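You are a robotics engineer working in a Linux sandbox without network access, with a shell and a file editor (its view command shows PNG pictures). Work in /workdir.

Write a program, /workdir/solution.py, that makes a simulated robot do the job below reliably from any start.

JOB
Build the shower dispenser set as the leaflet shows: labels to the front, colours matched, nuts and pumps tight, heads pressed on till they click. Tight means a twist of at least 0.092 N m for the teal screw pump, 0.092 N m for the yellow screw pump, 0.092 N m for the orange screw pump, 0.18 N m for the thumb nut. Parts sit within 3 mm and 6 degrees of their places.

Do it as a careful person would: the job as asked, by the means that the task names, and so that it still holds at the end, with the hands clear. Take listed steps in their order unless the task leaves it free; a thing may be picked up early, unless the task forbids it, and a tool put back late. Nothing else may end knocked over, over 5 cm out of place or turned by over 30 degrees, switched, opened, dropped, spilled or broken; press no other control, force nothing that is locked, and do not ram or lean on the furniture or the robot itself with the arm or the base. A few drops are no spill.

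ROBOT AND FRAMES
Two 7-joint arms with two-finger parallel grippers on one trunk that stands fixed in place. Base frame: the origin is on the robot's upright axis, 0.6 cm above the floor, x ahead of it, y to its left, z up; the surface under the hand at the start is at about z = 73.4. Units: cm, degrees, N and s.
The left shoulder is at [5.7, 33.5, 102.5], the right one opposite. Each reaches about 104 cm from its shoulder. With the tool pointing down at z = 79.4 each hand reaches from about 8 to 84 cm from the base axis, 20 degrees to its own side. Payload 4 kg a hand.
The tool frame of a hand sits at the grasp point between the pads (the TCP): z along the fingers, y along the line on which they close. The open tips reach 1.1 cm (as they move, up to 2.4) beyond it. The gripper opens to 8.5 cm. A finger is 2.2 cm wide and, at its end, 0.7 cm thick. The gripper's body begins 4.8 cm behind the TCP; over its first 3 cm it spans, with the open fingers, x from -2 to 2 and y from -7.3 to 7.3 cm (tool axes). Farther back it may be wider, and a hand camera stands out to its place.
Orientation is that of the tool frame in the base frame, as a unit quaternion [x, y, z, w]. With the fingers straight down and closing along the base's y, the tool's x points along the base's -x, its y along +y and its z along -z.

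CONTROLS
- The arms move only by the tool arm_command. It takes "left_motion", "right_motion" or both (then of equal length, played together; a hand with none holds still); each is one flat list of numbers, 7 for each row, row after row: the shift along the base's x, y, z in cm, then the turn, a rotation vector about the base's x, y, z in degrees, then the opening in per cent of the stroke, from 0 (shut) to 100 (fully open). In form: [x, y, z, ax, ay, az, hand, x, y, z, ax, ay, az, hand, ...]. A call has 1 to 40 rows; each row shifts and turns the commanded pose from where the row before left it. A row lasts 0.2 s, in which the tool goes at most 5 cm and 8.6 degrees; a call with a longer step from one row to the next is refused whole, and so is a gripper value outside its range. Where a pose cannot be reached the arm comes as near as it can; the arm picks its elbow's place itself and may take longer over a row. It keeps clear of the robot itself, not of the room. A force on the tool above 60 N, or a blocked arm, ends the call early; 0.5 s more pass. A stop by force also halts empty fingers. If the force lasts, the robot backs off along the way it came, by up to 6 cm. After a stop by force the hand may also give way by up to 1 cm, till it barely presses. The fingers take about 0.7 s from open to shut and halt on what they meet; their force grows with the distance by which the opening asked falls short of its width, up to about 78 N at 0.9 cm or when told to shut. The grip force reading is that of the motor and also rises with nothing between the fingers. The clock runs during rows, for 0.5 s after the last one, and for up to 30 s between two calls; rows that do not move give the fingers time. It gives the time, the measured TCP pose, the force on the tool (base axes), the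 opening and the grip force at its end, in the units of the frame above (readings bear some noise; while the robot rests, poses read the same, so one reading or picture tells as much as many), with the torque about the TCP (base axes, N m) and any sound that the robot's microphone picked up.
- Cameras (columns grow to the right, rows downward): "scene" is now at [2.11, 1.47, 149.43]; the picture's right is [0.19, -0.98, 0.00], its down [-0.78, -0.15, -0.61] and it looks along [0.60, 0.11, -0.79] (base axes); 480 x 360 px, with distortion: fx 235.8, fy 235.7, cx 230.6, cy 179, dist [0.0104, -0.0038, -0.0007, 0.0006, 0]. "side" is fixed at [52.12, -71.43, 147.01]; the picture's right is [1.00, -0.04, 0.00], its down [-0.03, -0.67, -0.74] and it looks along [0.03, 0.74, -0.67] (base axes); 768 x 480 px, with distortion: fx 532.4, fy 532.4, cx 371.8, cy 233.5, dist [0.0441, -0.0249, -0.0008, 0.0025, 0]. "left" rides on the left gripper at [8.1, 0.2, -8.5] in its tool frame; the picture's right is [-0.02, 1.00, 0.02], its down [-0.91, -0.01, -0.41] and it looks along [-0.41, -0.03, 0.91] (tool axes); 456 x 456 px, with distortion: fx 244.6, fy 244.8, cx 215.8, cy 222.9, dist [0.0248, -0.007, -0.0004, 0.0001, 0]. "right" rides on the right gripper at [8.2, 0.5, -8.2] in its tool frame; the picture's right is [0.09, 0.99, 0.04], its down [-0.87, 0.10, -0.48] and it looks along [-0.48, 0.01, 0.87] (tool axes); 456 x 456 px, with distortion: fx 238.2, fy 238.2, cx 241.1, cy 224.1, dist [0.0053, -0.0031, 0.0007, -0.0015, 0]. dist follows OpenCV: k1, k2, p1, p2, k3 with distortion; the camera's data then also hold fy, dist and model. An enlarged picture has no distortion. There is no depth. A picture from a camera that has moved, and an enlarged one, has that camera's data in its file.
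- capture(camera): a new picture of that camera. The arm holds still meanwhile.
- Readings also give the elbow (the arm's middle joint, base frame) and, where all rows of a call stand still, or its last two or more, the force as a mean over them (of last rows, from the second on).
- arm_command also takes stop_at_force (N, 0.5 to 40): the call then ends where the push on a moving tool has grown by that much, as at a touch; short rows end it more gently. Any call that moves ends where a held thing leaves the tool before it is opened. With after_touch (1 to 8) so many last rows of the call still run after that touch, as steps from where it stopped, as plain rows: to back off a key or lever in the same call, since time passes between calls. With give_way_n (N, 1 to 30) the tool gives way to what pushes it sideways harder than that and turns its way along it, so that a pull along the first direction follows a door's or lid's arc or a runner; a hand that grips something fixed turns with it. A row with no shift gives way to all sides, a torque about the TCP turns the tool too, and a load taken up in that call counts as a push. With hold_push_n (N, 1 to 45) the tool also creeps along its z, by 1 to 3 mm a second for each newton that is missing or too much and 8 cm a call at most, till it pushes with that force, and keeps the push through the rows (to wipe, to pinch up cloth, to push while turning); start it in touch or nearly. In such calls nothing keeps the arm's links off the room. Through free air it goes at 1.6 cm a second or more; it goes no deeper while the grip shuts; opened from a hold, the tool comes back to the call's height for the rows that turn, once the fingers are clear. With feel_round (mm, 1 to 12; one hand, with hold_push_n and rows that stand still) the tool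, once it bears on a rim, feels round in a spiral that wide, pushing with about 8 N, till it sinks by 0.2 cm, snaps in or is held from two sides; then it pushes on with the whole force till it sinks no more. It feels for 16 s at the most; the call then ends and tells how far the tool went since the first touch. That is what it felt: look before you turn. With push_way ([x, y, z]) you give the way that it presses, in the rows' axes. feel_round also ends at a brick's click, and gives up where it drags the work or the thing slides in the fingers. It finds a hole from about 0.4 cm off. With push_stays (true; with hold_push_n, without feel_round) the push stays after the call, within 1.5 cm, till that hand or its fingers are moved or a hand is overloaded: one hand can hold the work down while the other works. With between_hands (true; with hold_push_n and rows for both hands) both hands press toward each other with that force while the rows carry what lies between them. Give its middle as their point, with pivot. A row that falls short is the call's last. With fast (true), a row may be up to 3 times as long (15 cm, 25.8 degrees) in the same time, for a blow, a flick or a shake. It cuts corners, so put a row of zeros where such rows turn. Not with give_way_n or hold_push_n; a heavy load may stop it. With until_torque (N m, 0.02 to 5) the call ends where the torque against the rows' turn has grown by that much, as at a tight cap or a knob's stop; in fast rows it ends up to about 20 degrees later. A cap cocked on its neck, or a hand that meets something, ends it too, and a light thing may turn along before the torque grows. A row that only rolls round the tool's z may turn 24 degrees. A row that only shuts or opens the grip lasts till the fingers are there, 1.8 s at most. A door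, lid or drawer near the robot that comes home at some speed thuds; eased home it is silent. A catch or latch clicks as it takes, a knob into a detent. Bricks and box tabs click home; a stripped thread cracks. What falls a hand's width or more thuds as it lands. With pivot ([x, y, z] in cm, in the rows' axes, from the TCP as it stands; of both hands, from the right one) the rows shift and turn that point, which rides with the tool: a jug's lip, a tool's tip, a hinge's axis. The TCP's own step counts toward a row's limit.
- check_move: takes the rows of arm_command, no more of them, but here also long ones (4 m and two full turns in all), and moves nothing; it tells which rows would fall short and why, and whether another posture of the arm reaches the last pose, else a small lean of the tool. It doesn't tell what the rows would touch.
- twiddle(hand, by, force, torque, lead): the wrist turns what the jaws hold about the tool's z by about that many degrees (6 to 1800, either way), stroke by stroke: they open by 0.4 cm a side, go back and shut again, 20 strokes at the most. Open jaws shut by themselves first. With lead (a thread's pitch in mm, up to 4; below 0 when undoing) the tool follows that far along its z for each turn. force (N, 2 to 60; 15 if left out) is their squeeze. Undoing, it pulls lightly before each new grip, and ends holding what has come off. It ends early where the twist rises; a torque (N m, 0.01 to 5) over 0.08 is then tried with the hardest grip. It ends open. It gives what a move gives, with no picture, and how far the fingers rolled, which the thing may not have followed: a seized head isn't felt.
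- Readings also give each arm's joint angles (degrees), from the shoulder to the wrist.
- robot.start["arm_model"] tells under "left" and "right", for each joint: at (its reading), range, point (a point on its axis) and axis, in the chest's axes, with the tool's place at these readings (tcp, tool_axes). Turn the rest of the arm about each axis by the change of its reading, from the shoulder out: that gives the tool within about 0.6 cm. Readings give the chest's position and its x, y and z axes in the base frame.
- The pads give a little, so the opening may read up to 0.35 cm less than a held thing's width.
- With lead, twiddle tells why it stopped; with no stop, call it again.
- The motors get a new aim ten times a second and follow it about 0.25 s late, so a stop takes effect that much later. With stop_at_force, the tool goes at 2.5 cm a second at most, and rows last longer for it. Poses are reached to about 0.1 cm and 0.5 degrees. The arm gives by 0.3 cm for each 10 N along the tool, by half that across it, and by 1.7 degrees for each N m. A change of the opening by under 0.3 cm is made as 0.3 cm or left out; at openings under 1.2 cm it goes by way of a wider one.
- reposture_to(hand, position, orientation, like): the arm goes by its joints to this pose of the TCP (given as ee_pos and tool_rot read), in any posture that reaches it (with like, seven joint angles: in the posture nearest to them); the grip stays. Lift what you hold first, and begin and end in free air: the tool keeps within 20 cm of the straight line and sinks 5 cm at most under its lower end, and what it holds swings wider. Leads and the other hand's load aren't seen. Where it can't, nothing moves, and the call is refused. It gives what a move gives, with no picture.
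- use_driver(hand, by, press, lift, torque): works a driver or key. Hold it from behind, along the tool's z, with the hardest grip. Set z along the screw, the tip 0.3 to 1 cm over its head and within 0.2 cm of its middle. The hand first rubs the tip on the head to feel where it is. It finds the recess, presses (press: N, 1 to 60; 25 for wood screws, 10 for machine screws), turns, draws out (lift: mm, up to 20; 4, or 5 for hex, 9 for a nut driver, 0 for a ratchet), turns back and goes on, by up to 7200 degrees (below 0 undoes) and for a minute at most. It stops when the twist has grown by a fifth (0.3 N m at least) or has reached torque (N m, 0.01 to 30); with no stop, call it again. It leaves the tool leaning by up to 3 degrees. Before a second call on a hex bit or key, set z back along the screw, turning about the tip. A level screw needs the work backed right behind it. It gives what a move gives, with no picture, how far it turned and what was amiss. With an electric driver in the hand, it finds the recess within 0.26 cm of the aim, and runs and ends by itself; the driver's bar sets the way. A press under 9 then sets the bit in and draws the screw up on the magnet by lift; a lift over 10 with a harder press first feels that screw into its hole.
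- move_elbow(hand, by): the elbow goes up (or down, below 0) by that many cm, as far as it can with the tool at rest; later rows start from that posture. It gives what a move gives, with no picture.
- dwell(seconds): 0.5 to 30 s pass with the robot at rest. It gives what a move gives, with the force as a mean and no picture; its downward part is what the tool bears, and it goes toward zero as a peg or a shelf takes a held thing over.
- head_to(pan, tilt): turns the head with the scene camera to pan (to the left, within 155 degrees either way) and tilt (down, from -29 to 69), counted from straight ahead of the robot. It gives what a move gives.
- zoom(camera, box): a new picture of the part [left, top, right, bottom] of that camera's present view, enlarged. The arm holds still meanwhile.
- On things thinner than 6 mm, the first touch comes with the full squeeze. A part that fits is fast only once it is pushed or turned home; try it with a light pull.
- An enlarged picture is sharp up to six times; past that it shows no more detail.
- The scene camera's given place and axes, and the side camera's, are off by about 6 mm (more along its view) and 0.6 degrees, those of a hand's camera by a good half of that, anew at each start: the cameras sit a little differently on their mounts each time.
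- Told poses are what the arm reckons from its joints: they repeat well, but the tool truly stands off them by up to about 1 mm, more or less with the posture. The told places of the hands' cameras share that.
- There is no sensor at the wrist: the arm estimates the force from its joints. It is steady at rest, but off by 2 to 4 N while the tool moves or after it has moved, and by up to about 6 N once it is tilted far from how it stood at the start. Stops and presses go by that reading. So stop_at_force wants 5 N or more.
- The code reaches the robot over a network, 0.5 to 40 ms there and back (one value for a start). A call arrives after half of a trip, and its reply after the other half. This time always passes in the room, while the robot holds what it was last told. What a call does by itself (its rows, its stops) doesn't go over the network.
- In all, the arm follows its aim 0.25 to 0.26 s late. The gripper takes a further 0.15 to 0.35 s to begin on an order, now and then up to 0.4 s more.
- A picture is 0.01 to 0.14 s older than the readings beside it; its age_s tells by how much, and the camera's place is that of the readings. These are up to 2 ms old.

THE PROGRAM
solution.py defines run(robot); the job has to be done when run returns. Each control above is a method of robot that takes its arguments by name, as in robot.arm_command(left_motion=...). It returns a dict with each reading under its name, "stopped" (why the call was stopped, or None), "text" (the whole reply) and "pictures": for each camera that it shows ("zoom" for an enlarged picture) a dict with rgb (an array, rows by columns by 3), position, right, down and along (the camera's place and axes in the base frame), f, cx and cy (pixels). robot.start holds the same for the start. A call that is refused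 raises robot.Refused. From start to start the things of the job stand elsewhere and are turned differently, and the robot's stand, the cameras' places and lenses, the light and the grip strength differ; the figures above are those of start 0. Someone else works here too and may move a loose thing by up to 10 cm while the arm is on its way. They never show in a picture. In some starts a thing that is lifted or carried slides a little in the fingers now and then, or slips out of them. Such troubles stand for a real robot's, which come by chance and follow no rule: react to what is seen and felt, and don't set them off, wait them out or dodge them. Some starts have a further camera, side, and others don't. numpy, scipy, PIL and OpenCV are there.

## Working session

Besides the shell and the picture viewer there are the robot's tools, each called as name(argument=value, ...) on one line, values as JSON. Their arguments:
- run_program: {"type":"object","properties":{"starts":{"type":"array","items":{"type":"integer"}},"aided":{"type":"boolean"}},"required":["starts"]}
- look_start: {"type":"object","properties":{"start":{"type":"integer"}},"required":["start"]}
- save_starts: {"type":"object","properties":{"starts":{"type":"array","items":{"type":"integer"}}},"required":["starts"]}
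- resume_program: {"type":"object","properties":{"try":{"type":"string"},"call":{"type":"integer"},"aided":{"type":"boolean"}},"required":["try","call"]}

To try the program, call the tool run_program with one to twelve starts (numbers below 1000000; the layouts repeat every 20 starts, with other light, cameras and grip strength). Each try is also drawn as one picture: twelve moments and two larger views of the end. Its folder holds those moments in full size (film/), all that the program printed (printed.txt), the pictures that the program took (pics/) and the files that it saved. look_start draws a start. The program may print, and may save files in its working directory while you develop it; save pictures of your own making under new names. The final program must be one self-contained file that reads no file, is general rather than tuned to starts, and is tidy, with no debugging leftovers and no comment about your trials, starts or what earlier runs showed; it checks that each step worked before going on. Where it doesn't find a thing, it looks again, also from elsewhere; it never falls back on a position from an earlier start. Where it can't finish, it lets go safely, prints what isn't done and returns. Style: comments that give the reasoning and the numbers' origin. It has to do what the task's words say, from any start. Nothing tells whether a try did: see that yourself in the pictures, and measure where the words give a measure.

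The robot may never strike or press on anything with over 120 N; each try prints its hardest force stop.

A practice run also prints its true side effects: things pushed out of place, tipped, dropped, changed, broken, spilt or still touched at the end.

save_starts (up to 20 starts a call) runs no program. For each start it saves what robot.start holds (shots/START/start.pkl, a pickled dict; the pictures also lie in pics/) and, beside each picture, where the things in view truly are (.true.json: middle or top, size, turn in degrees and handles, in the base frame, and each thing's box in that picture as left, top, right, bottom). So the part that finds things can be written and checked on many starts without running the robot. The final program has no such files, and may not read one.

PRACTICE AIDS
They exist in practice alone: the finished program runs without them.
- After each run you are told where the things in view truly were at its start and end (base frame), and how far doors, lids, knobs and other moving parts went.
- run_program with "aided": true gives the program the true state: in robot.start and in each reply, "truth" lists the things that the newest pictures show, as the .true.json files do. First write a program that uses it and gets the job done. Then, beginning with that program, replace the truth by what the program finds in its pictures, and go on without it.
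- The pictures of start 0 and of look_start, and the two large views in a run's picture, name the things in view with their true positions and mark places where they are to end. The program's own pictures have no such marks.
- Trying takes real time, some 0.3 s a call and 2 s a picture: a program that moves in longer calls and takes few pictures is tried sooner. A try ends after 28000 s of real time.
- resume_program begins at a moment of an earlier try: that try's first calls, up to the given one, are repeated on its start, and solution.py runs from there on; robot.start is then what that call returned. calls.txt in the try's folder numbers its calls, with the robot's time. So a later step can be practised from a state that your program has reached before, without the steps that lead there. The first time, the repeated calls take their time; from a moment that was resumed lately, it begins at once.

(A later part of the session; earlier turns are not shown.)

```bash
cd /workdir && cat src/f_plan.py
```

```text
# ---------------------------------------------------------------- the parts and the bench

@dataclasses.dataclass
class Hold:
    """A way to grip a part, from any side round the line on which the fingers close."""
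    point: tuple            # between the pads
    yaws: tuple             # of the tool; at 0 the fingers close along the part's y. None: they close along its z
    width: float
    depth: float = 0.6      # how far the finger tips go past the point, coming from the part's top
    cost: float = 0.0       # costs rank the plans; 1 is about as bad as leaning the tool by 20 degrees


@dataclasses.dataclass(eq=False)
class Kind:
    """How a kind of thing lies about, and is taken and put in; lengths are in its own frame."""
    shape: Shape
    period: float           # degrees after which its outline is the same again; 0 if it is round
    lies: tuple = ()        # rotation vectors: the ways in which it can rest, other than upright
    perch: float = 0.0      # how high over the table its lowest point is, as it is laid out
    holds: tuple = ()
    makeshifts: tuple = ()  # further holds, only good for moving it about the table
    entry: float = 0.0      # how far it travels down after it first meets its seat
    lift: float = 2.0       # how far it has to go straight up when it is taken
    drop: float = 0.0       # how far above its seat it is let go
    lead: float = 0.0       # of its thread, which begins `drop` above the seat
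    tight: float = 0.0      # the twist that the job asks for, N m

    def lift_at(self, pose):
        return 2.0 if upset(pose) else self.lift


ENDWISE, ANY_WAY = (0, 180), range(0, 360, 15)
# A flat part that lies on its face is raised on end, a little past upright, and tips onto its feet from there.
FLIPS = ((0, 80, 0), (0, -80, 0), (0, 180, 0))

STAND = Kind(stand_shape(), 360)
RACK = Kind(rack_shape(), 180)
REST = Kind(rest_shape(), 180)
LEAFLET = Kind(leaflet_shape(), 360)
CARTON = Kind(carton_shape(), 360, ((0, 90, 0), (0, -90, 0), (-90, 0, 0)))
# The holds and entries follow from the shapes above.
# No finger fits between the dish and the pockets, so the dish is held by its front wall.
DISH = Kind(dish_shape(), 180, FLIPS, entry=0.4,
            holds=(*(Hold((0, y, 0.95), ENDWISE, 0.29, 0.43) for y in (-1.985, 1.985)),
                   *(Hold((x, 0, 0.7), ENDWISE, 4.24, 0.5, 2) for x in (-7, 7))))
# The grid ends nearly flush in the dish, whose walls guide it over the last few millimetres.
GRID = Kind(grid_shape(), 180, FLIPS, entry=1.0, drop=0.5,
            holds=tuple(Hold((x, 0, 1.05), ENDWISE, 3.44, 0.33, abs(x) / 2) for x in (0, -6.7, 6.7)))
# A flask is held by its body or, where its faces are turned awkwardly for the arm, by its neck.
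FLASK = Kind(flask_shape(), 90, ((90, 0, 0), (180, 0, 0)), entry=2.6, lift=3.0,
             holds=(Hold((0, 0, 7.3), (0, 90, 180, 270), 4.4, 1.3), Hold((0, 0, 10.0), ANY_WAY, 2.33, 0.85, 1.5)),
             makeshifts=(Hold((0, 0, 3.5), (0, 90, 180, 270), 4.4, cost=2),))
# The bar is held where the finger tips can pass between two flasks.
BAR = Kind(bar_shape(), 180, perch=REST_TOP, entry=1.9,
           holds=tuple(Hold((x, 0, 0.25), ENDWISE, 3.84, 0.5) for x in (-PITCH / 2, PITCH / 2)),
           makeshifts=tuple(Hold((x, 0, 0.25), ENDWISE, 3.84, 0.5, 2) for x in (-9, 0, 9)))
# The studs have an M6 thread, the flasks' necks one of 3 mm pitch.
NUT = Kind(nut_shape(), 0, ((90, 0, 0),), entry=1.05, drop=0.6, lead=0.1, tight=0.18,
           holds=(Hold((0, 0, 0.7), ANY_WAY, 2.38, 0.5),), makeshifts=(Hold((0, 0, 0.58), None, 1.16, cost=1),))
# A fallen pump rests on its collar and on the end of its tube, 8 degrees off the level.
PUMP = Kind(pump_shape(), 0, ((82, 0, 0),), RACK_TOP - TUBE, entry=TUBE + 1.3, lift=TUBE + 1.0, drop=0.75, lead=0.3,
            tight=0.092, holds=(Hold((0, 0, 0.9), ANY_WAY, 2.86, 0.65),),
            makeshifts=(Hold((0, 0, 2.9), ANY_WAY, 0.78, cost=2), Hold((0, 0, -1.3), ANY_WAY, 1.1, cost=2),
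                        *(Hold((0, 0, z), ANY_WAY, 0.44, cost=-z) for z in (-4, -7))))
# A fallen head rests on the tip of its spout, which dips by 13 degrees; to be righted it is gripped from back to tip.
HEAD = Kind(head_shape(), 360, (*(turn_of(turn((13, 0, 0)) @ turn((0, y, 0))) for y in (90, -90)), (0, 180, 0)),
            entry=0.9, holds=(Hold((0, 0, 1.0), (90, 270, 70, 110, 250, 290), 2.1, 0.75),),
            makeshifts=(Hold((0, -1.08, 1.3), (5, -5, 175, 185), 4.3, 1.05, 1),
                        Hold((0, -1.08, 1.3), (13, -13, 167, 193), 4.3, 1.05, 3),
                        Hold((0, 0, 0.92), None, 1.83, cost=1),
                        Hold((0, -2.6, 1.37), None, 0.49, cost=2), Hold((0, -2.6, 1.37), (90, 270), 0.66, cost=2)))

HEADROOM = 17.5         # cm over the table: the finished set, the tallest loose thing, is about 15 cm high
TIPS = 2.6              # the most that the finger tips hang below the TCP


@dataclasses.dataclass(eq=False)
class Thing:
    """One thing on the table."""
    name: str
    kind: Kind
    paint: str
    body: Body = None       # None while it is in a hand or lost
    fast: bool = False      # whether it has clicked or been screwed on
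    tried: tuple = ()       # tool poses at which a hand has gone for it; a further try had better be a different one

    def repeats(self, tools):
        """How often each of these tool poses has been tried, to within 1.5 cm and 25 degrees."""
        return sum((norm(tools.p - tried.p) < 1.5) & (norm(norm(tools.R - tried.R)) < 0.6) for tried in self.tried)


@dataclasses.dataclass
class Grasp:
    """Which arm grips a part at which tool pose, and where it is to take it."""
    arm: Arm
    tool: Pose
    width: float
    cost: float = 0.0
    goal: Pose = None
    spare: float = 0.0      # how much wider than the part the fingers are opened


@dataclasses.dataclass
class Brace:
    """How an arm keeps the stand from turning."""
    arm: Arm
    way: list               # tool poses: clear of the stand, beside the bar, against it
    cost: float


def upset(pose):
    """0 for a thing that stands upright, 1 on its side, 2 on its head."""
    return int(np.searchsorted([25, 135], pose.tilt))


def pinch_pose(point, yaw, lean, depth, width):
    """The tool pose that has the point between the pads and the lowest finger corner `depth` under it.

    The tool leans about its closing line; a pad's corners have a radius of 0.5 cm, 0.6 cm off its middle.
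    """
    axes = tool_pose(point, yaw, -lean * heading(yaw + 90))
    fingers, sine, cosine = axes.R[:, 2], abs(np.sin(np.radians(lean))), np.cos(np.radians(lean))
    if cosine < 0.49:       # from the side or from below: only a fallen thing is taken so
        return axes.moved((0.7 - tip_reach(width)) * fingers)
    beyond = (depth - 0.6 * sine - 0.5 * (1 - cosine)) / cosine
    return axes.moved((beyond - tip_reach(width)) * fingers + 0.6 * fingers * [1, 1, 0])


def lowest_tip(tool, width):
    across, closing, along = np.moveaxis(abs(tool.R[..., 2, :]), -1, 0)
    return tool.p[..., 2] - (tip_reach(width) - 0.5) * along - 0.6 * across - 0.5 - (width / 2 + 0.7) * closing


@functools.cache
def holds_of(kind, size, makeshifts):
    """All ways to grip a part: tool poses in its frame, widths and costs."""
    ways = [(Pose(size * np.array(hold.point), turn((0 if hold.yaws else 90, 0, 0)))
             @ pinch_pose((0, 0, 0), yaw, lean, size * hold.depth, size * hold.width), size * hold.width, hold.cost)
            for hold in kind.holds + kind.makeshifts * makeshifts for yaw in hold.yaws or ENDWISE
            for lean in np.arange(-180, 180, 7.5)]
    tools, widths, costs = zip(*ways)
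    return stacked(tools), np.array(widths), np.array(costs)


def arm_balls(arm, tool, width):
    """Balls (rows of centre and radius) that cover the forearm and the hand, but for its finger tips.

    The forearm is 12 cm thick. It is taken as twice that at the elbow, whose place the arm picks itself.
    """
    hand = hand_balls(round(width, 1))
    hand = hand[hand[:, 3] > 0.5]
    forearm = arm.shoulder + arm.wrist(tool) - np.outer(np.linspace(0, arm.lower, 6), arm.forearm(tool))
    return np.column_stack([np.vstack([tool(hand[:, :3]), forearm]), np.r_[hand[:, 3], np.linspace(6.5, 12.5, 6)]])


def gap_between(balls, others):
    return (cdist(balls[:, :3], others[:, :3]) - balls[:, 3:] - others[:, 3]).min()


def longest_run(flags):
    """The indices of the longest unbroken run of true flags."""
    runs, count = ndimage.label(flags)
    return max((np.flatnonzero(runs == 1 + k) for k in range(count)), key=len, default=[])


def strain(arm, tools, rise, most_askew=0.6):
    """A cost that grows as the tool leans or nears the arm's limits, here or `rise` higher; infinite beyond them."""
    lean, askew = 180 - tools.tilt, abs(tools.R[..., 2, 1])
    slack = np.minimum(arm.slack(tools), arm.slack(tools.raised(rise)))
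    cost = (0.5 * (lean > 1) + lean / 20 + 8 * askew + np.maximum(0, 3 - slack) / 6
            + np.maximum(0, abs(arm.roll(tools) - 180) - 110) / 40)
    # Leaning further, the wrist would come down among the things on the table.
    possible = arm.can_reach(tools) & arm.can_reach(tools.raised(rise)) & (lean < 63) & (askew < most_askew)
    return np.where(possible, cost, np.inf)


class Bench:
    """Where everything is believed to be, and what that leaves free for the arms."""

    def __init__(self, arms, things):
        self.arms, self.things = arms, things
        self.table = 74.0       # its height: about as stated, till the stand has been measured
        self.top = None         # an outline within which there surely is table
        self.stand = None       # with the solids of all that has been built into it

    def other(self, arm):
        return self.arms[arm is self.arms[0]]

    def bodies(self, but=None):
        known = [self.stand, *(thing.body for thing in self.things)]
        return [body for body in known if body is not None and body is not but]

    def room(self, points, but=None):
        """The distance from each point to the nearest thing."""
        return np.min([body.distance(points) for body in self.bodies(but)], 0)

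    def feet(self, area, perch, step, but=None):
        """Places in the area where something may rest: this high over the table or, if None, on any level face."""
        spots = lattice(*(np.arange(low, high, step) for low, high in area), [self.table + (perch or 0)])
        places = [spots]
        for body in self.bodies(but) if perch is None else ():
            local = body.local(spots)[:, :2]
            for low, high in body.shape.boxes * bool(body.pose.tilt < 5):
                face = spots[((low[:2] < local) & (local < high[:2])).all(1)] * [1, 1, 0] + body(high)[2] * UP
                places.append(face[body.distance(face + 0.5 * UP) > 0.3])
        return np.vstack(places)

    def in_sight(self, points, eye, but):
        return ~np.any([body.hides(points, eye, 0.3) for body in self.bodies(but)], 0)

    def clearance(self, tools, width, load=None, but=None):
        """For each tool pose, the least gap (5 cm at most) of the hand and its load to the things around."""
        balls = hand_balls(round(width, 1))
        if load is not None:
            edges = load.shape.samples[::8]
            balls = np.vstack([balls, np.column_stack([load(edges[:, :3]), abs(edges[:, 9])])])
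        centres = np.array([tool(balls[:, :3]) for tool in tools])
        radii = np.broadcast_to(balls[:, 3], centres.shape[:2])
        # Only the finger tips and the load may come near the table.
        gaps = np.where(radii > 0.8, centres[..., 2] - radii - self.table, 5.0)
        for body in self.bodies(but):
            corners = body.corners
            near = np.maximum(corners.min(0) - centres, centres - corners.max(0)).max(2) < radii + 5
            if near.any():
                gaps[near] = np.minimum(gaps[near], body.distance(centres[near]) - radii[near])
        return np.minimum(gaps.min(1), 5.0)

    def inside_top(self, points):
        """How far inside the known part of the table each point lies."""
        return np.array([cv2.pointPolygonTest(self.top, point[:2].tolist(), True) for point in points])

    def cruising(self, arm, pose, height=HEADROOM):
        """The pose raised till the fingers and their load are at least this high over the table."""
        hang = TIPS if arm.load is None else max(TIPS, pose.p[2] - pose(arm.load.corners)[:, 2].min())
        return arm.drawn_in(pose.at_height(max(pose.p[2], self.table + height + hang)))

    def ways(self, arm, end):
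        """Lists of poses that take the arm up, across and down to the end pose; low and straight ways first."""
        # A load is carried no higher than it has to be, since a fall from low down does no harm:
        # over the flat parts, over the pockets, over the flasks, or else over everything.
        heights = [4.5, 9.0, 14.3] * (arm.load is not None) + [HEADROOM + extra for extra in (0, 5, 10, 16)]
        bends = ((0.5, 9), (1, 10), (0.01, 11), (0.5, 18))      # at which share of the way, and how far aside
        detours = [(0, np.zeros(3))]
        detours += [(share, by * heading(angle)) for share, by in bends for angle in range(0, 360, 45)]
        for height, (share, aside) in sorted(itertools.product(heights, detours),
                                             key=lambda option: option[0] + 0.4 * norm(option[1][1])):
            way = [self.cruising(arm, arm.pose, height), self.cruising(arm, end, height), end]
            if share:
                across = list(arm.legs(way))[1]
                way.insert(1, across[int(share * (len(across) - 1))].moved(aside))
            yield [b for a, b in zip([arm.pose] + way, way) if norm(step_between(a, b)) > 0.01] or [end]

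    def route(self, arm, end):
        """The first way to the end pose that keeps 2 cm from everything, or else the one nearest to that."""
        best, other = (-np.inf, None), self.other(arm)
        in_the_way = arm_balls(other, other.pose, other.width)
        for way in self.ways(arm, end):
            path = stacked([pose for leg in arm.legs(way, 2.0) for pose in leg])
            room = arm.slack(path).min() + 0.6
            if arm.load is not None:        # if it slips, it is to fall on the table
                inside = self.inside_top(path.p)
                room = min(room, inside.min() + 2 - min(0, inside[0], inside[-1]))
            if room < best[0]:
                continue
            gaps = np.minimum(self.clearance(path, arm.width, arm.load),
                              [gap_between(arm_balls(arm, pose, arm.width), in_the_way) for pose in path])
            # Near its ends, a way can't have much more room than they have.
            near_ends = [gaps[k] - 0.1 - 0.25 * abs(gaps[k]) + norm(path.p - path.p[k]) / 8 for k in (0, -1)]
            room = min(room, (gaps - np.minimum(2.0, np.min(near_ends, 0))).min())
            if room > 0:
                return way
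            if gaps.min() > min(0.1, gaps[0] - 0.1, gaps[-1] - 0.1):
                best = max(best, (room, way), key=lambda option: option[0])
        if best[1] is None:
            raise Setback(f"the {arm.side} arm has no free way")
        return best[1]

    def off_floor(self, tools, widths, body):
        """The tool poses, raised where the tips would scrape what the body lies on. The bar's rest is open."""
        floor = self.table if body.shape is BAR.shape else max(self.table, body.foot)
        return tools.raised(np.maximum(0, floor + 0.12 - lowest_tip(tools, widths)))

    def cramping(self, tool, width, rise, but):
        """A cost for lack of room round a grasp and on the way up from it; infinite if there is none."""
        gaps = self.clearance([tool.raised(by) for by in (0, 1.3, 1.3 + rise / 2, 1.3 + rise)], width, but=but)
        # At the grasp itself the tips are always close over whatever the part rests on.
        return np.inf if gaps.min() < 0.02 else max(0, 1.5 - gaps[1:].min())

    def plan(self, part, pose, goals, seated):
        """The easiest grasp with which one arm can take the part from the pose to one of the goals, or None."""
        kind, body = part.kind, part.body
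        entry, drop = (kind.entry, kind.drop) if seated else (2.0, 0.0)
        holds, widths, costs = holds_of(kind, body.size, not seated)
        tools = self.off_floor(pose @ holds, widths, body.at(pose))
        taking = np.array([strain(arm, tools, kind.lift_at(pose) + 1) for arm in self.arms])
        taking += costs + part.repeats(tools)
        usable = np.isfinite(taking).any(0)
        tools, widths, taking = tools[usable], widths[usable], taking[:, usable]
        ends = stacked(goals)[None] @ (pose.inv() @ tools)[:, None]
        totals = taking[..., None] + np.array([strain(arm, ends, entry + 1.5) for arm in self.arms])
        if not seated:
            totals += norm(stacked(goals).p - pose.p) / 40
        elif kind is HEAD:      # reaching out by more than 72 cm, an arm is too soft to press steadily with 36 N
            totals += [np.maximum(0, norm((ends.p - arm.shoulder)[..., :2]) - 72) / 2 for arm in self.arms]

        @functools.cache
        def cramping_to_take(k):
            """The cost, and how much wider than the part the fingers can open: 1 cm a side, or barely enough."""
            balls = hand_balls(round(widths[k], 1))
            gaps = body.at(pose).distance(tools[k](balls[:, :3])) - balls[:, 3]
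            if gaps[balls[:, 3] > 0.8].min() < 0.1 or gaps.min() < -0.3:     # the part itself is in the hand's way
                return np.inf, 0
            return min((2 * self.cramping(tools[k], widths[k] + spare, 7, body) + cost, spare)
                       for spare, cost in ((2.0, 0), (0.7, 4)))

        # Room is slow to work out, so that is done for the easiest grasps first, and only while one can still win.
        best = Grasp(None, None, 0, np.inf)
        for a, k, g in zip(*np.unravel_index(np.argsort(totals, None, "stable")[:3000], totals.shape)):
            if totals[a, k, g] >= best.cost - 0.1:
                break
            cost, spare = cramping_to_take(k)
            cost += totals[a, k, g]
            if cost < best.cost - 0.1:
                cost += self.cramping(ends[k, g].raised(drop), widths[k] + 0.3, entry, body)
                if cost < best.cost:
                    best = Grasp(self.arms[a], tools[k], widths[k], cost, goals[g], spare)
        return best if best.arm else None

    def free_places(self, part, body, level):
        """Poses, upset to this level, in which the part could be set down: at roomy spots nearby, in easy reach."""
        spots = lattice(range(100), range(-60, 80), [self.table + 0.5])
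        room = np.minimum(self.inside_top(spots) + 1, self.room(spots, body))

        def room_at(points):
            return sample(room.reshape(100, -1), points[:, 1::-1] + [60, 0]).min()

        above = Pose(spots + 20 * UP, np.broadcast_to(FINGERS_DOWN, (len(spots), 3, 3)))
        merit = np.minimum(room, 7) + np.clip(np.min([arm.slack(above) for arm in self.arms], 0), -20, 6) / 3
        merit = np.where(room < 2.5, -np.inf, merit - norm(spots - body.pose.p) / 25)
        lies = [lie for lie in map(turn, ((0, 0, 0), *part.kind.lies)) if upset(Pose(R=lie)) == level]
        places = []
        for _ in range(8):
            spot = spots[merit.argmax()]
            merit[norm(spots - spot) < 8] = -np.inf
            for lie, yaw in itertools.product(lies, range(0, 360, 30)):
                there = body.at(Pose(R=turn(yaw * UP) @ lie))
                there = there.at(there.pose.moved(spot - there.corners.mean(0))).put_on(self.table)
                if room_at(there(there.shape.samples[:, :3])) > 1.5:
                    places.append(there.pose)
        if not places:
            raise Setback("there is no room to set it down")
        return places

    def plan_move(self, part, goals, seated):
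        """The next move toward one of the goals: straight there or, if that is hard, to a free place first."""
        best = self.plan(part, part.body.pose, goals, seated)
        level = max(upset(part.body.pose), part.kind is PUMP)       # a pump cannot stand on the table
        if best is None or best.cost > 5 + 6 * level:       # to right a thing, the tool has to lean in any case
            for place in self.free_places(part, part.body, level):
                first = self.plan(part, part.body.pose, [place], False)
                if first and (best is None or first.cost + 3 < best.cost):
                    second = self.plan(part, place, goals, seated)
                    first.cost += 3 + (second.cost if second else np.inf)
                    if first.cost < (best.cost if best else np.inf):
                        best = first
        if best is None:
            raise Setback("neither arm can take it there")
        return best

    def braces(self, arm, part):
        """Ways for the arm to keep the stand from turning with the part: a pad of the open hand at the bar's edge.

        It does not grip, so it can lean both along the bar and across it, out of the other arm's way.
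        """
        stand = self.stand
        for x in (-POST_X, -PITCH / 2, PITCH / 2, POST_X):
            lever = x - stand.local(part.body.pose.p)[0]
            if abs(lever) <= 9:     # the two hands would be in each other's way
                continue
            # In this frame, on the bar's middle line, the bar would move along y.
            frame = Pose(stand((x, ROW_Y, BAR_SEAT + BAR_THICK / 2)), stand.pose.R @ turn(180 * (lever > 0) * UP))
            # A pad that leans out by much would lift the bar like a wedge.
            for along, over, yaw in itertools.product(range(-60, 61, 15), (-24, -12, 0, 15, 30, 45), ENDWISE):
                R = turn((over, 0, 0)) @ turn((0, along, 0)) @ turn(yaw * UP) @ FINGERS_DOWN
                out = turn((over, 0, 0))[:, 1]
                edges = np.array([(0, 1.92, -0.25), (0, 1.92, 0.25), (0, 1.2, 1.41)])       # the bar's two, and a nut's
                pad = stand.size * (edges[1] + ((edges - edges[1]) @ out).max() * out) + 0.12 * out
                tool = frame @ Pose(pad - STROKE / 2 * out - (tip_reach(STROKE) - 0.9) * R[:, 2], R)
                cost = strain(arm, tool, 4, 0.75) - 6 * abs(out[2]) + 6 * part.repeats(tool)
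                beside = tool.moved(0.7 * frame.R @ out)
                if np.isfinite(cost) and self.clearance([tool, *map(beside.backed, range(5))], STROKE).min() > 0:
                    yield Brace(arm, [beside.backed(4), beside, tool], cost / 4 + 10 / abs(lever))

    def plan_screwing(self, part, proud, at_hand):
        """For a part that has `proud` cm to go: the grasp that begins a stroke, the stroke's angle, and the brace.

        Long strokes with an upright tool are best, but the turning hand has to keep clear of the bracing arm.
        """
        body, hold = part.body, part.kind.holds[0]
        axis, width, best, least = body(hold.point) - proud * UP, body.size * hold.width, None, np.inf
        braces = {arm: sorted(self.braces(self.other(arm), part), key=lambda brace: brace.cost) for arm in self.arms}
        rolls = range(310, 49, -10)     # the wrist's whole range, but for a margin
        for lean, arm in itertools.product((0, -4, -8, -12, -17, -23), self.arms):
            behind = bearing(axis - arm.shoulder)
            tools = stacked([pinch_pose(axis, behind + roll, lean, body.size * hold.depth, width) for roll in rolls])
            good = (self.clearance(tools, width + 1.0, but=body) > 0.1) & arm.can_reach(tools.raised(2))
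            sweep = [arm_balls(arm, tool, width + 1.0) for tool in tools]
            for brace in braces[arm] * int(good.sum() > 4):
                cost = bool(lean) + abs(lean) / 10 + 0.5 * (arm is not at_hand) + brace.cost
                if cost + 30 / good.sum() >= least:
                    break
                helper = np.vstack([arm_balls(brace.arm, tool, STROKE)
                                    for tool in (brace.way[-1], brace.way[0].raised(4))])
                gaps = np.array([gap_between(balls, helper) for balls in sweep])
                for gap, risk in ((5, 0), (2, 1.5), (0, 5)):
                    free = longest_run(good & (gaps > gap))
                    if len(free) > 4:
                        first = tools[free[0]]
                        total = cost + risk + 30 / len(free) + max(0, 1 - arm.slack(first))
                        if total < least:
                            best, least = (Grasp(arm, first.raised(proud), width), 10 * (len(free) - 1), brace), total
        if best is None:
            raise Setback("the arms have no room to turn it")
        return best
```

```bash
cd /workdir && cat src/g_look.py
```

```text
# ---------------------------------------------------------------- looking about

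COLOURS = ("teal", "yellow", "orange")
AREA = ((20, 105), (-55, 80))       # in x and y: all of the table ahead that an arm can come near


def sliding(kind, pose, shift, degrees, sink=0.0):
    """The doubt about a thing at rest: it can only have slid and turned, but the bar may lie askew on its rest."""
    askew, turns = kind is BAR, bool(kind.period or upset(pose))
    return [shift, shift, max(sink, 0.3 * askew), 3 * askew, 3 * askew, degrees * turns, 0]


def oddness(kind, pose):
    """What to take off the score of a fit in this pose.

    A flat part's plain underside fits the outline of an upright one too, so it has to fit clearly better.
    A pump cannot stand on its stem.
    """
    if kind.lies is FLIPS:
        return 0.04 * upset(pose)
    return float(kind is PUMP and upset(pose) == 2)


def plainest(kind, pose):
    """Of the poses in which the thing looks the same, the one that is nearest to one of its lies."""
    if kind in (NUT, BAR) and pose.tilt > 90:
        pose = pose @ Pose(R=turn((180, 0, 0)))
    spins = range(0, 360 if upset(pose) == 1 else 1, kind.period or 1)
    return max((pose @ upright((0, 0, 0), spin) for spin in spins), key=lambda spun: spun.R[2, 1])


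class Lookout:
    """Moves the cameras about and keeps the bench up to date."""

    def __init__(self, robot):
        self.link = Link(robot)
        self.arms = [Arm(self.link, side) for side in ("left", "right")]

        def coloured(name, kind):
            return [Thing(f"{colour} {name}", kind, colour) for colour in COLOURS]

        # Big things come first: what they explain in a picture can't be mistaken for a small thing.
        things = [Thing("leaflet", LEAFLET, "white"), Thing("carton", CARTON, "purple"), *coloured("flask", FLASK),
                  Thing("rack", RACK, "wood"), *coloured("pump", PUMP), Thing("bamboo grid", GRID, "wood"),
                  Thing("drip dish", DISH, "white"), Thing("lock bar", BAR, "grey"), *coloured("head", HEAD),
                  Thing("first thumb nut", NUT, "brass"), Thing("second thumb nut", NUT, "brass"),
                  Thing("rest", REST, "wood")]
        self.things = {thing.name: thing for thing in things}
        self.bench = Bench(self.arms, things)
        self.doubtful = set()       # things that need a close look before they are touched
        self.order = None           # the colours from left to right
        self.pad_views = {}
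        self.pans = [10, -5, 25]    # of the head: the next is taken when the stand is not seen at the first

    def cruise(self, arm, pose):
        """Go to the pose by a free way; gently, with a load."""
        if arm.load is None and arm.wound_up:
            arm.unwind(self.bench.table + 37)       # it may sink by 5 cm, and the leaflet is 28 cm high
        arm.move(*self.bench.route(arm, pose), step=ROW_CM if arm.load is None else 2.0)

    def park(self, arm):
        if norm(arm.pose.p - arm.rest.p) > 2:
            self.cruise(arm, arm.rest)

    def park_both(self):
        try:
            for arm in self.arms:
                self.park(arm)
        except Setback:     # the second may be in the way of the first
            for arm in reversed(self.arms):
                self.park(arm)

    def travel(self, arm, pose):
        """Go to the pose with the other arm out of the way."""
        self.park(self.bench.other(arm))
        self.cruise(arm, pose)

    def calibrate(self, arm):
        """Find where the hand's camera really sits, from how it sees the finger pads."""
        arm.grip(STROKE)
        # The pads are dark: they stand out best over the table, but something dark may lie behind them.
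        for pose in (arm.pose, arm.rest, tool_pose((45, 40 * arm.sign, 104), 90 * arm.sign)):
            if norm(pose.p - arm.pose.p) > 1:
                self.travel(arm, pose)
            width = arm.width
            round_pad = lattice((-1.7, 1.7), (-0.7, 1.3), (-4.3, 0.5)) + [0, width / 2, tip_reach(width)]
            views = [arm.photo(arm.pose(round_pad * [1, side, 1])) for side in (-1, 1)]
            views = [view.within(view.tool) for view in views]
            pads, share = align(Body(pads_shape(width), Pose()), views, [0.8] * 6 + [0])
            if share > 0.65:
                self.pad_views[arm] = views
                return arm.correct_camera(pads.pose.inv(), views)
        raise Setback(f"the {arm.side} camera does not see its fingers")

    def view_of(self, arm, body, points=None):
        """A picture of the hand's camera, with all that may hide the body in it."""
        view = arm.photo(points)
        view.screens = [*self.bench.bodies(body), Body(hand_shape(view.width), view.tool)]
        if arm.load is not None and body is not arm.load:
            view.screens.append(arm.load.at(view.tool @ arm.load.pose))
        return view

    def tell_colours(self, views):
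        """Work out the paints of views from one camera, against the table as they show it."""
        x, y, width, depth = cv2.boundingRect(self.bench.top)
        spots = lattice(range(x, x + width), range(y, y + depth), [self.bench.table])
        spots = spots[self.bench.inside_top(spots) > -3]
        if sum(view.shows(spots).sum() for view in views) < 20:
            across = range(8, min(views[0].rgb.shape[:2]), 16)
            spots = views[0].on_level(list(itertools.product(across, across)), self.bench.table)
        table_rgb = median_colour(views, spots)
        for view in views:
            view.paints = Paints(view.rgb, table_rgb)

    def viewpoints(self, point, offsets, arms=None):
        """Pairs of an arm and a clear tool pose from which its camera sees the point, so many cm to the side."""
        height = self.bench.table + HEADROOM + TIPS
        for offset, arm, yaw in itertools.product(offsets, arms or self.arms, range(0, 360, 20)):
            pose = tool_pose(point + (arm.mount.p[0] - offset) * heading(yaw), yaw).at_height(height)
            if arm.can_reach(pose) and self.bench.clearance([pose], STROKE)[0] > 3:
                yield arm, pose

    def go_round(self, point, offsets, side, arms=None, body=None):
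        """Take a hand's camera to three viewpoints far apart, one of them near `side`; yields the arm at each.

        If a body is given, nothing else is to hide it from there.
        """
        options = list(self.viewpoints(point, offsets, arms)) or list(self.viewpoints(point, (22, 28), arms))
        if not options:
            raise Setback("neither arm can come near enough to look")
        if body is not None:
            core = body(body.shape.core)
            seen = [self.bench.in_sight(core, pose(arm.mount.p), body).mean() for arm, pose in options]
            options = [option for option, share in zip(options, seen) if share >= 0.8 * max(seen)]
        arm = max(self.arms, key=lambda arm: sum(other is arm for other, _ in options))
        poses = [pose for other, pose in options if other is arm]
        eyes = np.array([pose(arm.mount.p) for pose in poses])
        chosen = [np.argmin(norm(eyes - side))]
        for _ in range(2):
            chosen.append(np.argmax(np.min([norm(eyes - eyes[k]) for k in chosen], 0)))
        for k in sorted(chosen, key=lambda k: arm.roll(poses[k]), reverse=bool(arm.roll_now > 180)):
            self.travel(arm, poses[k])
            if arm.opening < STROKE:
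                arm.grip(STROKE)
            yield arm

    def overview(self):
        """The whole table from the head, put together from six enlarged pictures."""
        self.park_both()
        self.link.call("head_to", pan=self.pans[0], tilt=52)
        size = np.array(self.link.robot.start["pictures"]["scene"]["rgb"].shape[1::-1]) - 1.0
        pictures = [enlarge(self.link, "scene", size * (x, y), 0.17 * size)
                    for y in (0.335, 0.665) for x in (0.171, 0.5, 0.829)]
        view = mosaic([View(picture, told_pose(picture)) for picture in pictures])
        mostly_bare = lattice(range(45, 80, 2), range(-25, 50, 2), [self.bench.table])
        view.paints = Paints(view.rgb, median_colour([view], mostly_bare))
        return view

    def locate(self, thing, body, span, views, doubt, area=AREA, perch=0.0):
        """Fits of the body, with their scores, at the few places where it is likeliest to be."""
        feet = functools.partial(self.bench.feet, area, perch, but=thing.body)
        guesses = likeliest(level_guesses(body, span, thing.paint, views, feet), 15 // len(views), thing.kind.period)
        return [rated(body.at(pose), views, doubt, thing.paint) for pose in guesses]

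    def locate_lying(self, thing, views, fallen, area=AREA):
        """The same for a loose thing, either as it is laid out or in all the ways in which it may have fallen."""
        kind, fits = thing.kind, []
        size = 1.0 if kind is CARTON else self.bench.stand.size
        for lie in ((0, 0, 0),) * (kind is not PUMP or not fallen) + kind.lies * fallen:
            body = Body(kind.shape, Pose(R=turn(lie)), size)
            doubt = sliding(kind, body.pose, 1.3, 12, 0.2 * (len(views) > 1))
            fits += self.locate(thing, body, 360 if upset(body.pose) == 1 else kind.period, views, doubt,
                                area, None if fallen and kind is not CARTON else size * kind.perch)
        return [(body, score - oddness(kind, body.pose)) for body, score in fits]

    def measure_stand(self):
        """Fit the stand from close by with both hands' cameras, and those to it. Returns the views.

        That also gives the table's height and the size of the whole set.
        """
        stand = self.bench.stand
        by_arm = {arm: [self.view_of(arm, stand, stand.around(1.5)) for offsets in ((17, 12), (2, 6))
                        for _ in self.go_round(stand.pose.p, offsets, stand([0, -20, 30]), [arm])]
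                  for arm in self.arms if any(self.viewpoints(stand.pose.p, [6], [arm]))}
        views = sum(by_arm.values(), [])
        # The head's camera is 0.6 cm and 0.6 degrees off, and the table's height up to 1 cm.
        stand, share = align(stand, views, [1.8, 1.8, 1.3, 0, 0, 4, 0.06]) if views else (stand, 0)
        if share < 0.3:
            raise Setback("the stand is not where the head's camera saw it")
        self.bench.stand, corrections = adjust_cameras(stand, [(self.pad_views[arm], by_arm[arm]) for arm in by_arm])
        self.bench.table = self.bench.stand.pose.p[2]
        for arm, correction in zip(by_arm, corrections):
            arm.correct_camera(correction, self.pad_views[arm] + by_arm[arm])
        return views

    def refit_stand(self, views):
        stand, share = align(self.bench.stand, views, [1.8, 1.8, 0, 0, 0, 10, 0])
        if share < 0.3:
            raise Setback("the stand has moved")
        self.bench.stand = stand

    def survey(self):
        """Find the stand and every loose thing, or see that they are still where they were."""
        bench, leaflet, view = self.bench, self.things["leaflet"], self.overview()
        first = self.order is None
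        if first:
            # The leaflet's board rises at 59 degrees and faces the robot, give or take 60 degrees.
            # It has to be known before the hands go near: nothing else stands as high as they travel.
            board = Body(LEAFLET.shape, upright(bench.table * UP, -150) @ Pose(R=turn((59, 0, 0))), 1.07)
            leaflet.body, _ = best_of(self.locate(leaflet, board, 120, [view], [3, 3, 0, 0, 0, 8, 0.09]))
            bench.stand = Body(STAND.shape, Pose(bench.table * UP), 1.02)
        doubt = [1.5, 1.5, 0, 0, 0, 8, 0.08]
        stand, score = rated(bench.stand, [view], doubt, "black")
        if first or score < 0.35:
            elsewhere = self.locate(Thing("stand", STAND, "black"), bench.stand, 360, [view], doubt)
            stand, score = best_of([(stand, score), *elsewhere])
        if score < 0.2 or leaflet.body is None:
            self.pans.append(self.pans.pop(0))
            raise Setback("the stand or the leaflet is not in sight")
        if first:
            bench.stand = stand
            close_views = self.measure_stand()
        else:
            bench.stand = bench.stand.at(stand.pose)
            self.refit_stand([self.view_of(arm, bench.stand, bench.stand.around(1.5))
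                              for arm in self.go_round(stand.pose.p, (17, 10, 2), np.zeros(3))])
        # The stand is now known well enough to correct the place of the head's camera by it.
        seen, _ = align(bench.stand, [view], [2.5, 2.5, 1.5, 0, 0, 2, 0])
        view.pose = bench.stand.pose @ seen.pose.inv() @ view.pose
        leaflet.body, _ = align(leaflet.body.put_on(bench.table), [view], [3, 3, 0, 0, 0, 3, 0.04])
        self.take_stock(view, [thing for thing in bench.things if thing.kind not in (LEAFLET, REST)], first)
        if first:
            if bar := self.things["lock bar"].body:
                rest = Body(REST.shape, upright(bar.pose.p, bar.pose.yaw).at_height(bench.table))
                rest, _ = rated(rest, [view.behind(bench.bodies())], [1, 1, 0, 0, 0, 32, 0.07], "wood")
                self.things["rest"].body = rest
            laid_out = [body for body in bench.bodies(self.things["carton"].body) if body is not leaflet.body]
            bench.top = cv2.convexHull(np.vstack([body.corners[:, :2] for body in laid_out]).astype(np.float32))
            self.read_order(view.behind(bench.bodies(leaflet.body)), close_views)

    def take_stock(self, view, things, first):
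        """Keep the things that the view shows where they were, and search it for the others."""
        for thing in things:
            if thing.body is not None:
                body, score = rated(thing.body, [view.behind(self.bench.bodies(thing.body))],
                                    sliding(thing.kind, thing.body.pose, 0.7, 4), thing.paint)
                thing.body = body if score > 0.4 else None
        for thing in things:
            if thing.body is None:
                views, least = [view.behind(self.bench.bodies())], 0.2 if thing in self.doubtful else 0.3
                body, score = best_of(self.locate_lying(thing, views, False))
                if not first or score < 0.5 or thing.kind is CARTON:
                    self.doubtful.add(thing)
                    body, score = best_of([(body, score + 0.05), *self.locate_lying(thing, views, True)])
                thing.body = body if score > least else None

    def read_order(self, overview, stand_views):
        """The colours' order, from the leaflet's view from above, its fourth step, and the pockets' strips."""
        stand = self.bench.stand
        self.tell_colours(stand_views)
        # Where the board shows each flask in those two drawings, and where each pocket has its strip.
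        printed = [[(6.15 + 3.35 * k, 5.8, 0), (13.2 + 1.47 * k, 21.9 - 0.3 * k, 0)] for k in range(3)]
        strips = [stand(lattice(x + np.linspace(-2, 2, 9), [ROW_Y - 2.65], [2.9])) for x in (-PITCH, 0, PITCH)]

        def evidence(k, colour):
            return (painted(overview, colour, self.things["leaflet"].body(printed[k])).sum()
                    + max(painted(view.behind([stand]), colour, strips[k]).mean() for view in stand_views))

        self.order = max(itertools.permutations(COLOURS), key=lambda order: sum(map(evidence, range(3), order)))

    def refit_neighbours(self, part, views, place):
        """See exactly where the things near a place are: the fingers may have to pass close by them."""
        for thing in self.bench.things:
            if thing is not part and thing.body is not None and thing.body.distance(place[None])[0] < 8:
                own = [view.behind([screen for screen in view.screens if screen is not thing.body]) for view in views]
                body, score = rated(thing.body, own, sliding(thing.kind, thing.body.pose, 0.8, 3), thing.paint)
                if score > 0.2:
                    thing.body.pose = body.pose

    def recognise(self, part, views, region, seat):
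        """The part's body as it lies in these views of a region, in any way and on any thing, and its score."""
        bench, kind = self.bench, part.kind
        area, seated = list(zip(region.min(0)[:2], region.max(0)[:2])), Body(kind.shape, seat, bench.stand.size)
        fits = self.locate_lying(part, views, True, area)
        if kind.perch:
            fits += self.locate_lying(part, views, False, area)
        # In case it doesn't lie flat, it is also tried in any turn, where its paint is.
        axes = [*(np.arange(low, high, 0.5) for low, high in area), bench.table + np.arange(0.5, 16, 0.5)]
        cells = np.stack(np.meshgrid(*axes), -1)
        free = bench.room(cells.reshape(-1, 3), part.body).reshape(cells.shape[:3]) > 0.6
        middles = painted_spots(part.paint, views, cells, free)
        if fits and all(norm(best_of(fits)[0].middle - middle) > 1 for middle in middles):
            middles.append(best_of(fits)[0].middle)
        loose = [rated(seated.at(pose), views, [1, 1, 1, 15, 15, 15, 0], part.paint) for middle in middles
                 for pose in likeliest(tumbled_guesses(seated, kind.lies, part.paint, views, middle), 5, kind.period)]
        loose += [rated(body, views, [0.3, 0.3, 0.5, 20, 20, 20, 0], part.paint)      # it may lean on something
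                  for body, _ in (best_of(fits), best_of(loose)) if body is not None]
        if loose and kind in (DISH, GRID, FLASK, BAR):      # these have much the same outline either way up: try both
            body, height = best_of(fits + loose)[0], max(high[2] for _, high in kind.shape.boxes)
            for _ in range(4):
                body = shaken(body.at(body.pose @ Pose(body.size * height * UP, turn((0, 180, 0)))), views)
                loose.append(scored(body, views, part.paint))
        # A free fit always finds a few more edges than one that has to lie flat.
        fits += [(body, score - 0.06 - oddness(kind, body.pose)) for body, score in loose]
        if all(low < at < high for at, (low, high) in zip(seat.p, area)):
            fits.append(rated(seated, views, [0.4, 0.4, 1, 6, 6, 6, 0], part.paint))

        def rests(body):
            """Whether it lies on something, rather than in it or in the air."""
            edges = body.shape.samples
            gaps = np.minimum(bench.room(body(edges[:, :3]), part.body), body(edges[:, :3])[:, 2] - bench.table)
            # The models of the rack and of the seats have no holes.
            sunk = gaps.min() < -0.5 and kind is not PUMP and norm(body.pose.p - seat.p) > 2
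            return not sunk and (gaps - abs(edges[:, 9])).min() < 0.5 + kind.perch

        return best_of(fit for fit in fits if rests(fit[0]))

    def inspect(self, part, region, seat, least):
        """Look at a region from three sides. Returns the part's body there, or None if it scores too low."""
        place = np.r_[region.mean(0)[:2], self.bench.table]
        if not any(self.viewpoints(place, [22])):
            return None
        views = [self.view_of(arm, part.body, region)
                 for arm in self.go_round(place, (16, 11, 6), np.zeros(3), body=part.body)]
        self.tell_colours(views)
        self.refit_neighbours(part, views, region.mean(0))
        body, score = self.recognise(part, views, region, seat)
        if score <= least:
            return None
        return body.at(plainest(part.kind, body.pose)).put_on(max(body.foot, self.bench.table))

    def find(self, part, last_seen, seat):
        """Make sure how the part lies: look where it is believed to be, where it was last, then all over the table.

        A hand's camera takes in a square of 26 cm at a time; what it finds there is confirmed in enlarged pictures.
        """
        x, y, width, depth = cv2.boundingRect(self.bench.top)
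        spots = lattice(range(x + 6, x + width + 6, 22), range(y, y + depth + 11, 22), [self.bench.table])
        last_seen = np.r_[last_seen[:2], self.bench.table]
        for spot in (None, last_seen, *spots[np.argsort(norm(spots - last_seen))]):
            if spot is not None:
                part.body = self.inspect(part, spot + lattice((-13, 13), (-13, 13), [0]), seat, 0.2)
            if part.body is not None:
                part.body = self.inspect(part, part.body.around(3), seat, 0.33)
            if part.body is not None:
                self.doubtful.discard(part)
                return
        raise Setback("it is nowhere to be seen")

    def faces_shown(self, flask, eye, shows):
        """For the front of a flask and the faces on from it: points on a label's upper half, points just above it,
        and how well they show.
        """
        for k in range(4):
            face = flask.at(flask.pose @ upright((0, 0, 0), 90 * k))
            on, above = (face(lattice(np.linspace(-1.1, 1.1, 5), [-2.21], heights))
                         for heights in (np.linspace(5.6, 7.2, 5), (7.9, 8.2)))
            facing = face.pose.R[:, 1] @ unit(on.mean(0) - eye)
            on, above = on[shows(on)], above[shows(above)]
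            # The gloss hides the colour at flat angles.
            yield on, above, facing * (facing > 0.22 and len(on) >= 10 and len(above) >= 3)

    def label_votes(self, part, view):
        """For each face of a flask: above 0 if the view shows the white label on it, below 0 if the flask's colour."""
        self.tell_colours([view])

        def paleness(on, above):
            there, own = (view.paints.tint(view.project(points)) for points in (on, above))
            # A bare face has over 0.8 of the tint that it has higher up, a label under 0.6.
            return np.clip((0.7 * own - there) @ own / 0.015, -1, 1)

        return np.array([facing and facing * paleness(on, above)
                         for on, above, facing in self.faces_shown(part.body, view.pose.p, view.shows)])

    def read_label(self, part):
        """Look round a flask till its label's face is known, and make that its front. Returns whether that worked."""
        votes, options = np.zeros(4), list(self.viewpoints(part.body.pose.p, (12, 19, 26)))

        def gain(option):
            """How well a viewpoint shows the faces that are still in question; a near one is a little better."""
            arm, pose = option
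            eye = pose(arm.mount.p)
            faces = self.faces_shown(part.body, eye, lambda points: self.bench.in_sight(points, eye, part.body))
            shown = np.minimum([facing for _, _, facing in faces], 0.4)
            return shown @ (votes > -0.15) * (1 - norm(pose.p - arm.pose.p) / 600)

        for _ in range(4):
            if not options or gain(best := max(options, key=gain)) == 0:
                break
            options.remove(best)
            arm, pose = best
            self.travel(arm, pose)
            arm.grip(STROKE)
            votes += self.label_votes(part, self.look(arm, part, 1.5, 10))
            # Either the label is seen, or three bare faces are.
            if votes.max() > 0.15 or (np.sort(votes)[2] < -0.15 and votes.max() >= 0):
                part.body = part.body.at(part.body.pose @ upright((0, 0, 0), 90 * votes.argmax()))
                return True
        return False

    def look(self, arm, part, shift, degrees, sink=0.0):
        """See that the part is about where it was, and where exactly."""
        region = part.body.around(shift)
        if part.kind is PUMP and not upset(part.body.pose):
            region[:, 2] = np.maximum(region[:, 2], part.body.pose.p[2])      # its tube is out of sight
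        view = self.view_of(arm, part.body, region)
        body, share = align(part.body, [view], sliding(part.kind, part.body.pose, shift, degrees, sink))
        part.body = body if share > 0.38 else None
        if part.body is None:
            raise Setback("it is no longer where it was")
        return view
```

```bash
cd /workdir && cat runs/044_start216/printed.txt | head -40; ls runs/044_start216 | head -80; grep -n "yellow head" runs/044_start216/log.txt | head -60
```

```text
DONE ['teal head: it slipped out of the fingers', 'teal head: it has not clicked', 'yellow head: it slipped out of the fingers', 'yellow head: a finger met something on the way down', 'yellow head: a finger met something on the way down', 'yellow head: a finger met something on the way down', 'yellow head: it is nowhere to be seen', 'yellow head: it has not clicked'] 3518s
323 MB
calls.txt
film
film.png
fit001.jpg
fit002.jpg
fit003.jpg
fit004.jpg
fit005.jpg
fit006.jpg
fit007.jpg
fit008.jpg
fit009.jpg
fit010.jpg
fit011.jpg
fit012.jpg
fit013.jpg
fit014.jpg
fit015.jpg
fit016.jpg
fit017.jpg
fit018.jpg
fit019.jpg
fit020.jpg
fit021.jpg
fit022.jpg
fit023.jpg
fit024.jpg
fit025.jpg
fit026.jpg
fit027.jpg
fit028.jpg
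fit029.jpg
fit030.jpg
fit031.jpg
fit032.jpg
fit033.jpg
fit034.jpg
fit035.jpg
fit036.jpg
fit037.jpg
fit038.jpg
fit039.jpg
fit040.jpg
fit041.jpg
fit042.jpg
fit043.jpg
fit044.jpg
fit045.jpg
fit046.jpg
fit047.jpg
fit048.jpg
fit049.jpg
fit050.jpg
fit051.jpg
fit052.jpg
fit053.jpg
fit054.jpg
fit055.jpg
fit056.jpg
fit057.jpg
fit058.jpg
fit059.jpg
fit060.jpg
fit061.jpg
fit062.jpg
fit063.jpg
fit064.jpg
fit065.jpg
fit066.jpg
fit067.jpg
fit068.jpg
fit069.jpg
fit070.jpg
fit071.jpg
fit072.jpg
fit073.jpg
fit074.jpg
fit075.jpg
fit076.jpg
fit077.jpg
5:carton(0) 0.59; carton(1) 0.69; teal flask(0) 0.61; yellow flask(0) 0.51; orange flask(0) 0.54; rack(0) 0.59; teal pump(0) 0.64; yellow pump(0) 0.56; orange pump(0) 0.62; bamboo grid(0) 0.70; drip dish(0) 0.71; lock bar(0) 0.65; teal head(0) 0.73; yellow head(0) 0.70; orange head(0) 0.62; first thumb nut(0) 0.74; second thumb nut(0) 0.72; survey fit004 ('teal', 'yellow', 'orange') missing [] doubtful ['carton']
263:plan yellow head left cost 0.2 w 2.1 lean 0  to [53.35  2.79 87.35] yaw 7 tilt 0
270:yellow head: it slipped out of the fingers
272:yellow head(0) 0.38; yellow head(1) 0.39; survey fit154 ('teal', 'yellow', 'orange') missing [] doubtful ['carton', 'yellow head']
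273:yellow head(1) 0.25; best 0.39; inspect fit155 yellow head [58.73 -6.59 75.84] yaw 131 tilt 90
274:plan yellow head right cost 16.9 w 1.8 lean 23 RELAY to [ 55.3  -13.45  75.66] yaw -60 tilt 90
281:yellow head: a finger met something on the way down
284:survey fit159 ('teal', 'yellow', 'orange') missing [] doubtful ['carton', 'yellow head']
285:yellow head(1) 0.27; best 0.41; inspect fit160 yellow head [58.73 -6.61 75.82] yaw 131 tilt 90
286:plan yellow head right cost 17.8 w 1.8 lean 23 RELAY to [ 55.3  -13.45  75.66] yaw -60 tilt 90
293:yellow head: a finger met something on the way down
296:survey fit164 ('teal', 'yellow', 'orange') missing [] doubtful ['carton', 'yellow head']
297:yellow head(1) 0.24; best 0.36; inspect fit165 yellow head [58.74 -6.62 75.82] yaw 131 tilt 90
298:plan yellow head right cost 18.8 w 1.8 lean 23 RELAY to [ 55.3  -13.45  75.66] yaw -60 tilt 90
305:yellow head: a finger met something on the way down
308:survey fit169 ('teal', 'yellow', 'orange') missing [] doubtful ['carton', 'yellow head']
309:yellow head(1) 0.30; best 0.30; inspect fit170 yellow head None
310:yellow head(1) 0.31; best 0.48; inspect fit171 yellow head [58.74 -6.59 75.76] yaw 130 tilt 91
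311:yellow head(1) 0.21; best 0.33; inspect fit172 yellow head None
312:yellow head(1) 0.36; best 0.45; inspect fit173 yellow head [58.73 -6.59 75.75] yaw 129 tilt 91
313:yellow head(1) 0.22; best 0.30; inspect fit174 yellow head None
315:yellow head(1) 0.15; best 0.15; inspect fit175 yellow head None
316:yellow head(1) 0.00; best 0.00; inspect fit176 yellow head None
317:yellow head(1) 0.05; best 0.00; inspect fit177 yellow head None
318:yellow head(1) 0.00; best 0.00; inspect fit178 yellow head None
319:yellow head(1) 0.00; best 0.00; inspect fit179 yellow head None
320:yellow head(1) 0.00; best 0.00; inspect fit180 yellow head None
321:yellow head(1) 0.00; best 0.00; inspect fit181 yellow head None
322:yellow head(1) 0.00; best 0.00; inspect fit182 yellow head None
323:yellow head(1) 0.00; best 0.00; inspect fit183 yellow head None
326:yellow head: it is nowhere to be seen
328:yellow head(0) 0.37; yellow head(1) 0.38; survey fit185 ('teal', 'yellow', 'orange') missing [] doubtful ['carton', 'yellow head']
329:yellow head(1) 0.28; best 0.33; inspect fit186 yellow head None
330:yellow head(1) 0.30; best 0.46; inspect fit187 yellow head [58.72 -6.59 75.78] yaw 130 tilt 91
331:yellow head(1) 0.23; best 0.36; inspect fit188 yellow head [58.73 -6.59 75.84] yaw 130 tilt 91
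332:plan yellow head left cost 19.4 w 1.8 lean 1 RELAY to [ 55.3  -13.45  75.66] yaw -60 tilt 90
339:plan yellow head left cost 8.0 w 4.2 lean 46  to [ 53.47 -12.08  74.62] yaw 30 tilt 0
346:plan yellow head left cost 0.2 w 2.1 lean 0  to [53.34  2.8  87.35] yaw 7 tilt 0
362:yellow head: it has not clicked
365:survey fit210 ('teal', 'yellow', 'orange') missing [] doubtful ['carton', 'yellow head']
366:yellow head(1) 0.10; best 0.60; inspect fit211 yellow head [53.32  2.81 87.78] yaw 6 tilt 0
377:check yellow head True [ 0.02 -0.01  0.11] yaw -0 tilt 1
398:DONE ['teal head: it slipped out of the fingers', 'teal head: it has not clicked', 'yellow head: it slipped out of the fingers', 'yellow head: a finger met something on the way down', 'yellow head: a finger met something on the way down', 'yellow head: a finger met something on the way down', 'yellow head: it is nowhere to be seen', 'yellow head: it has not clicked'] 3518s
```

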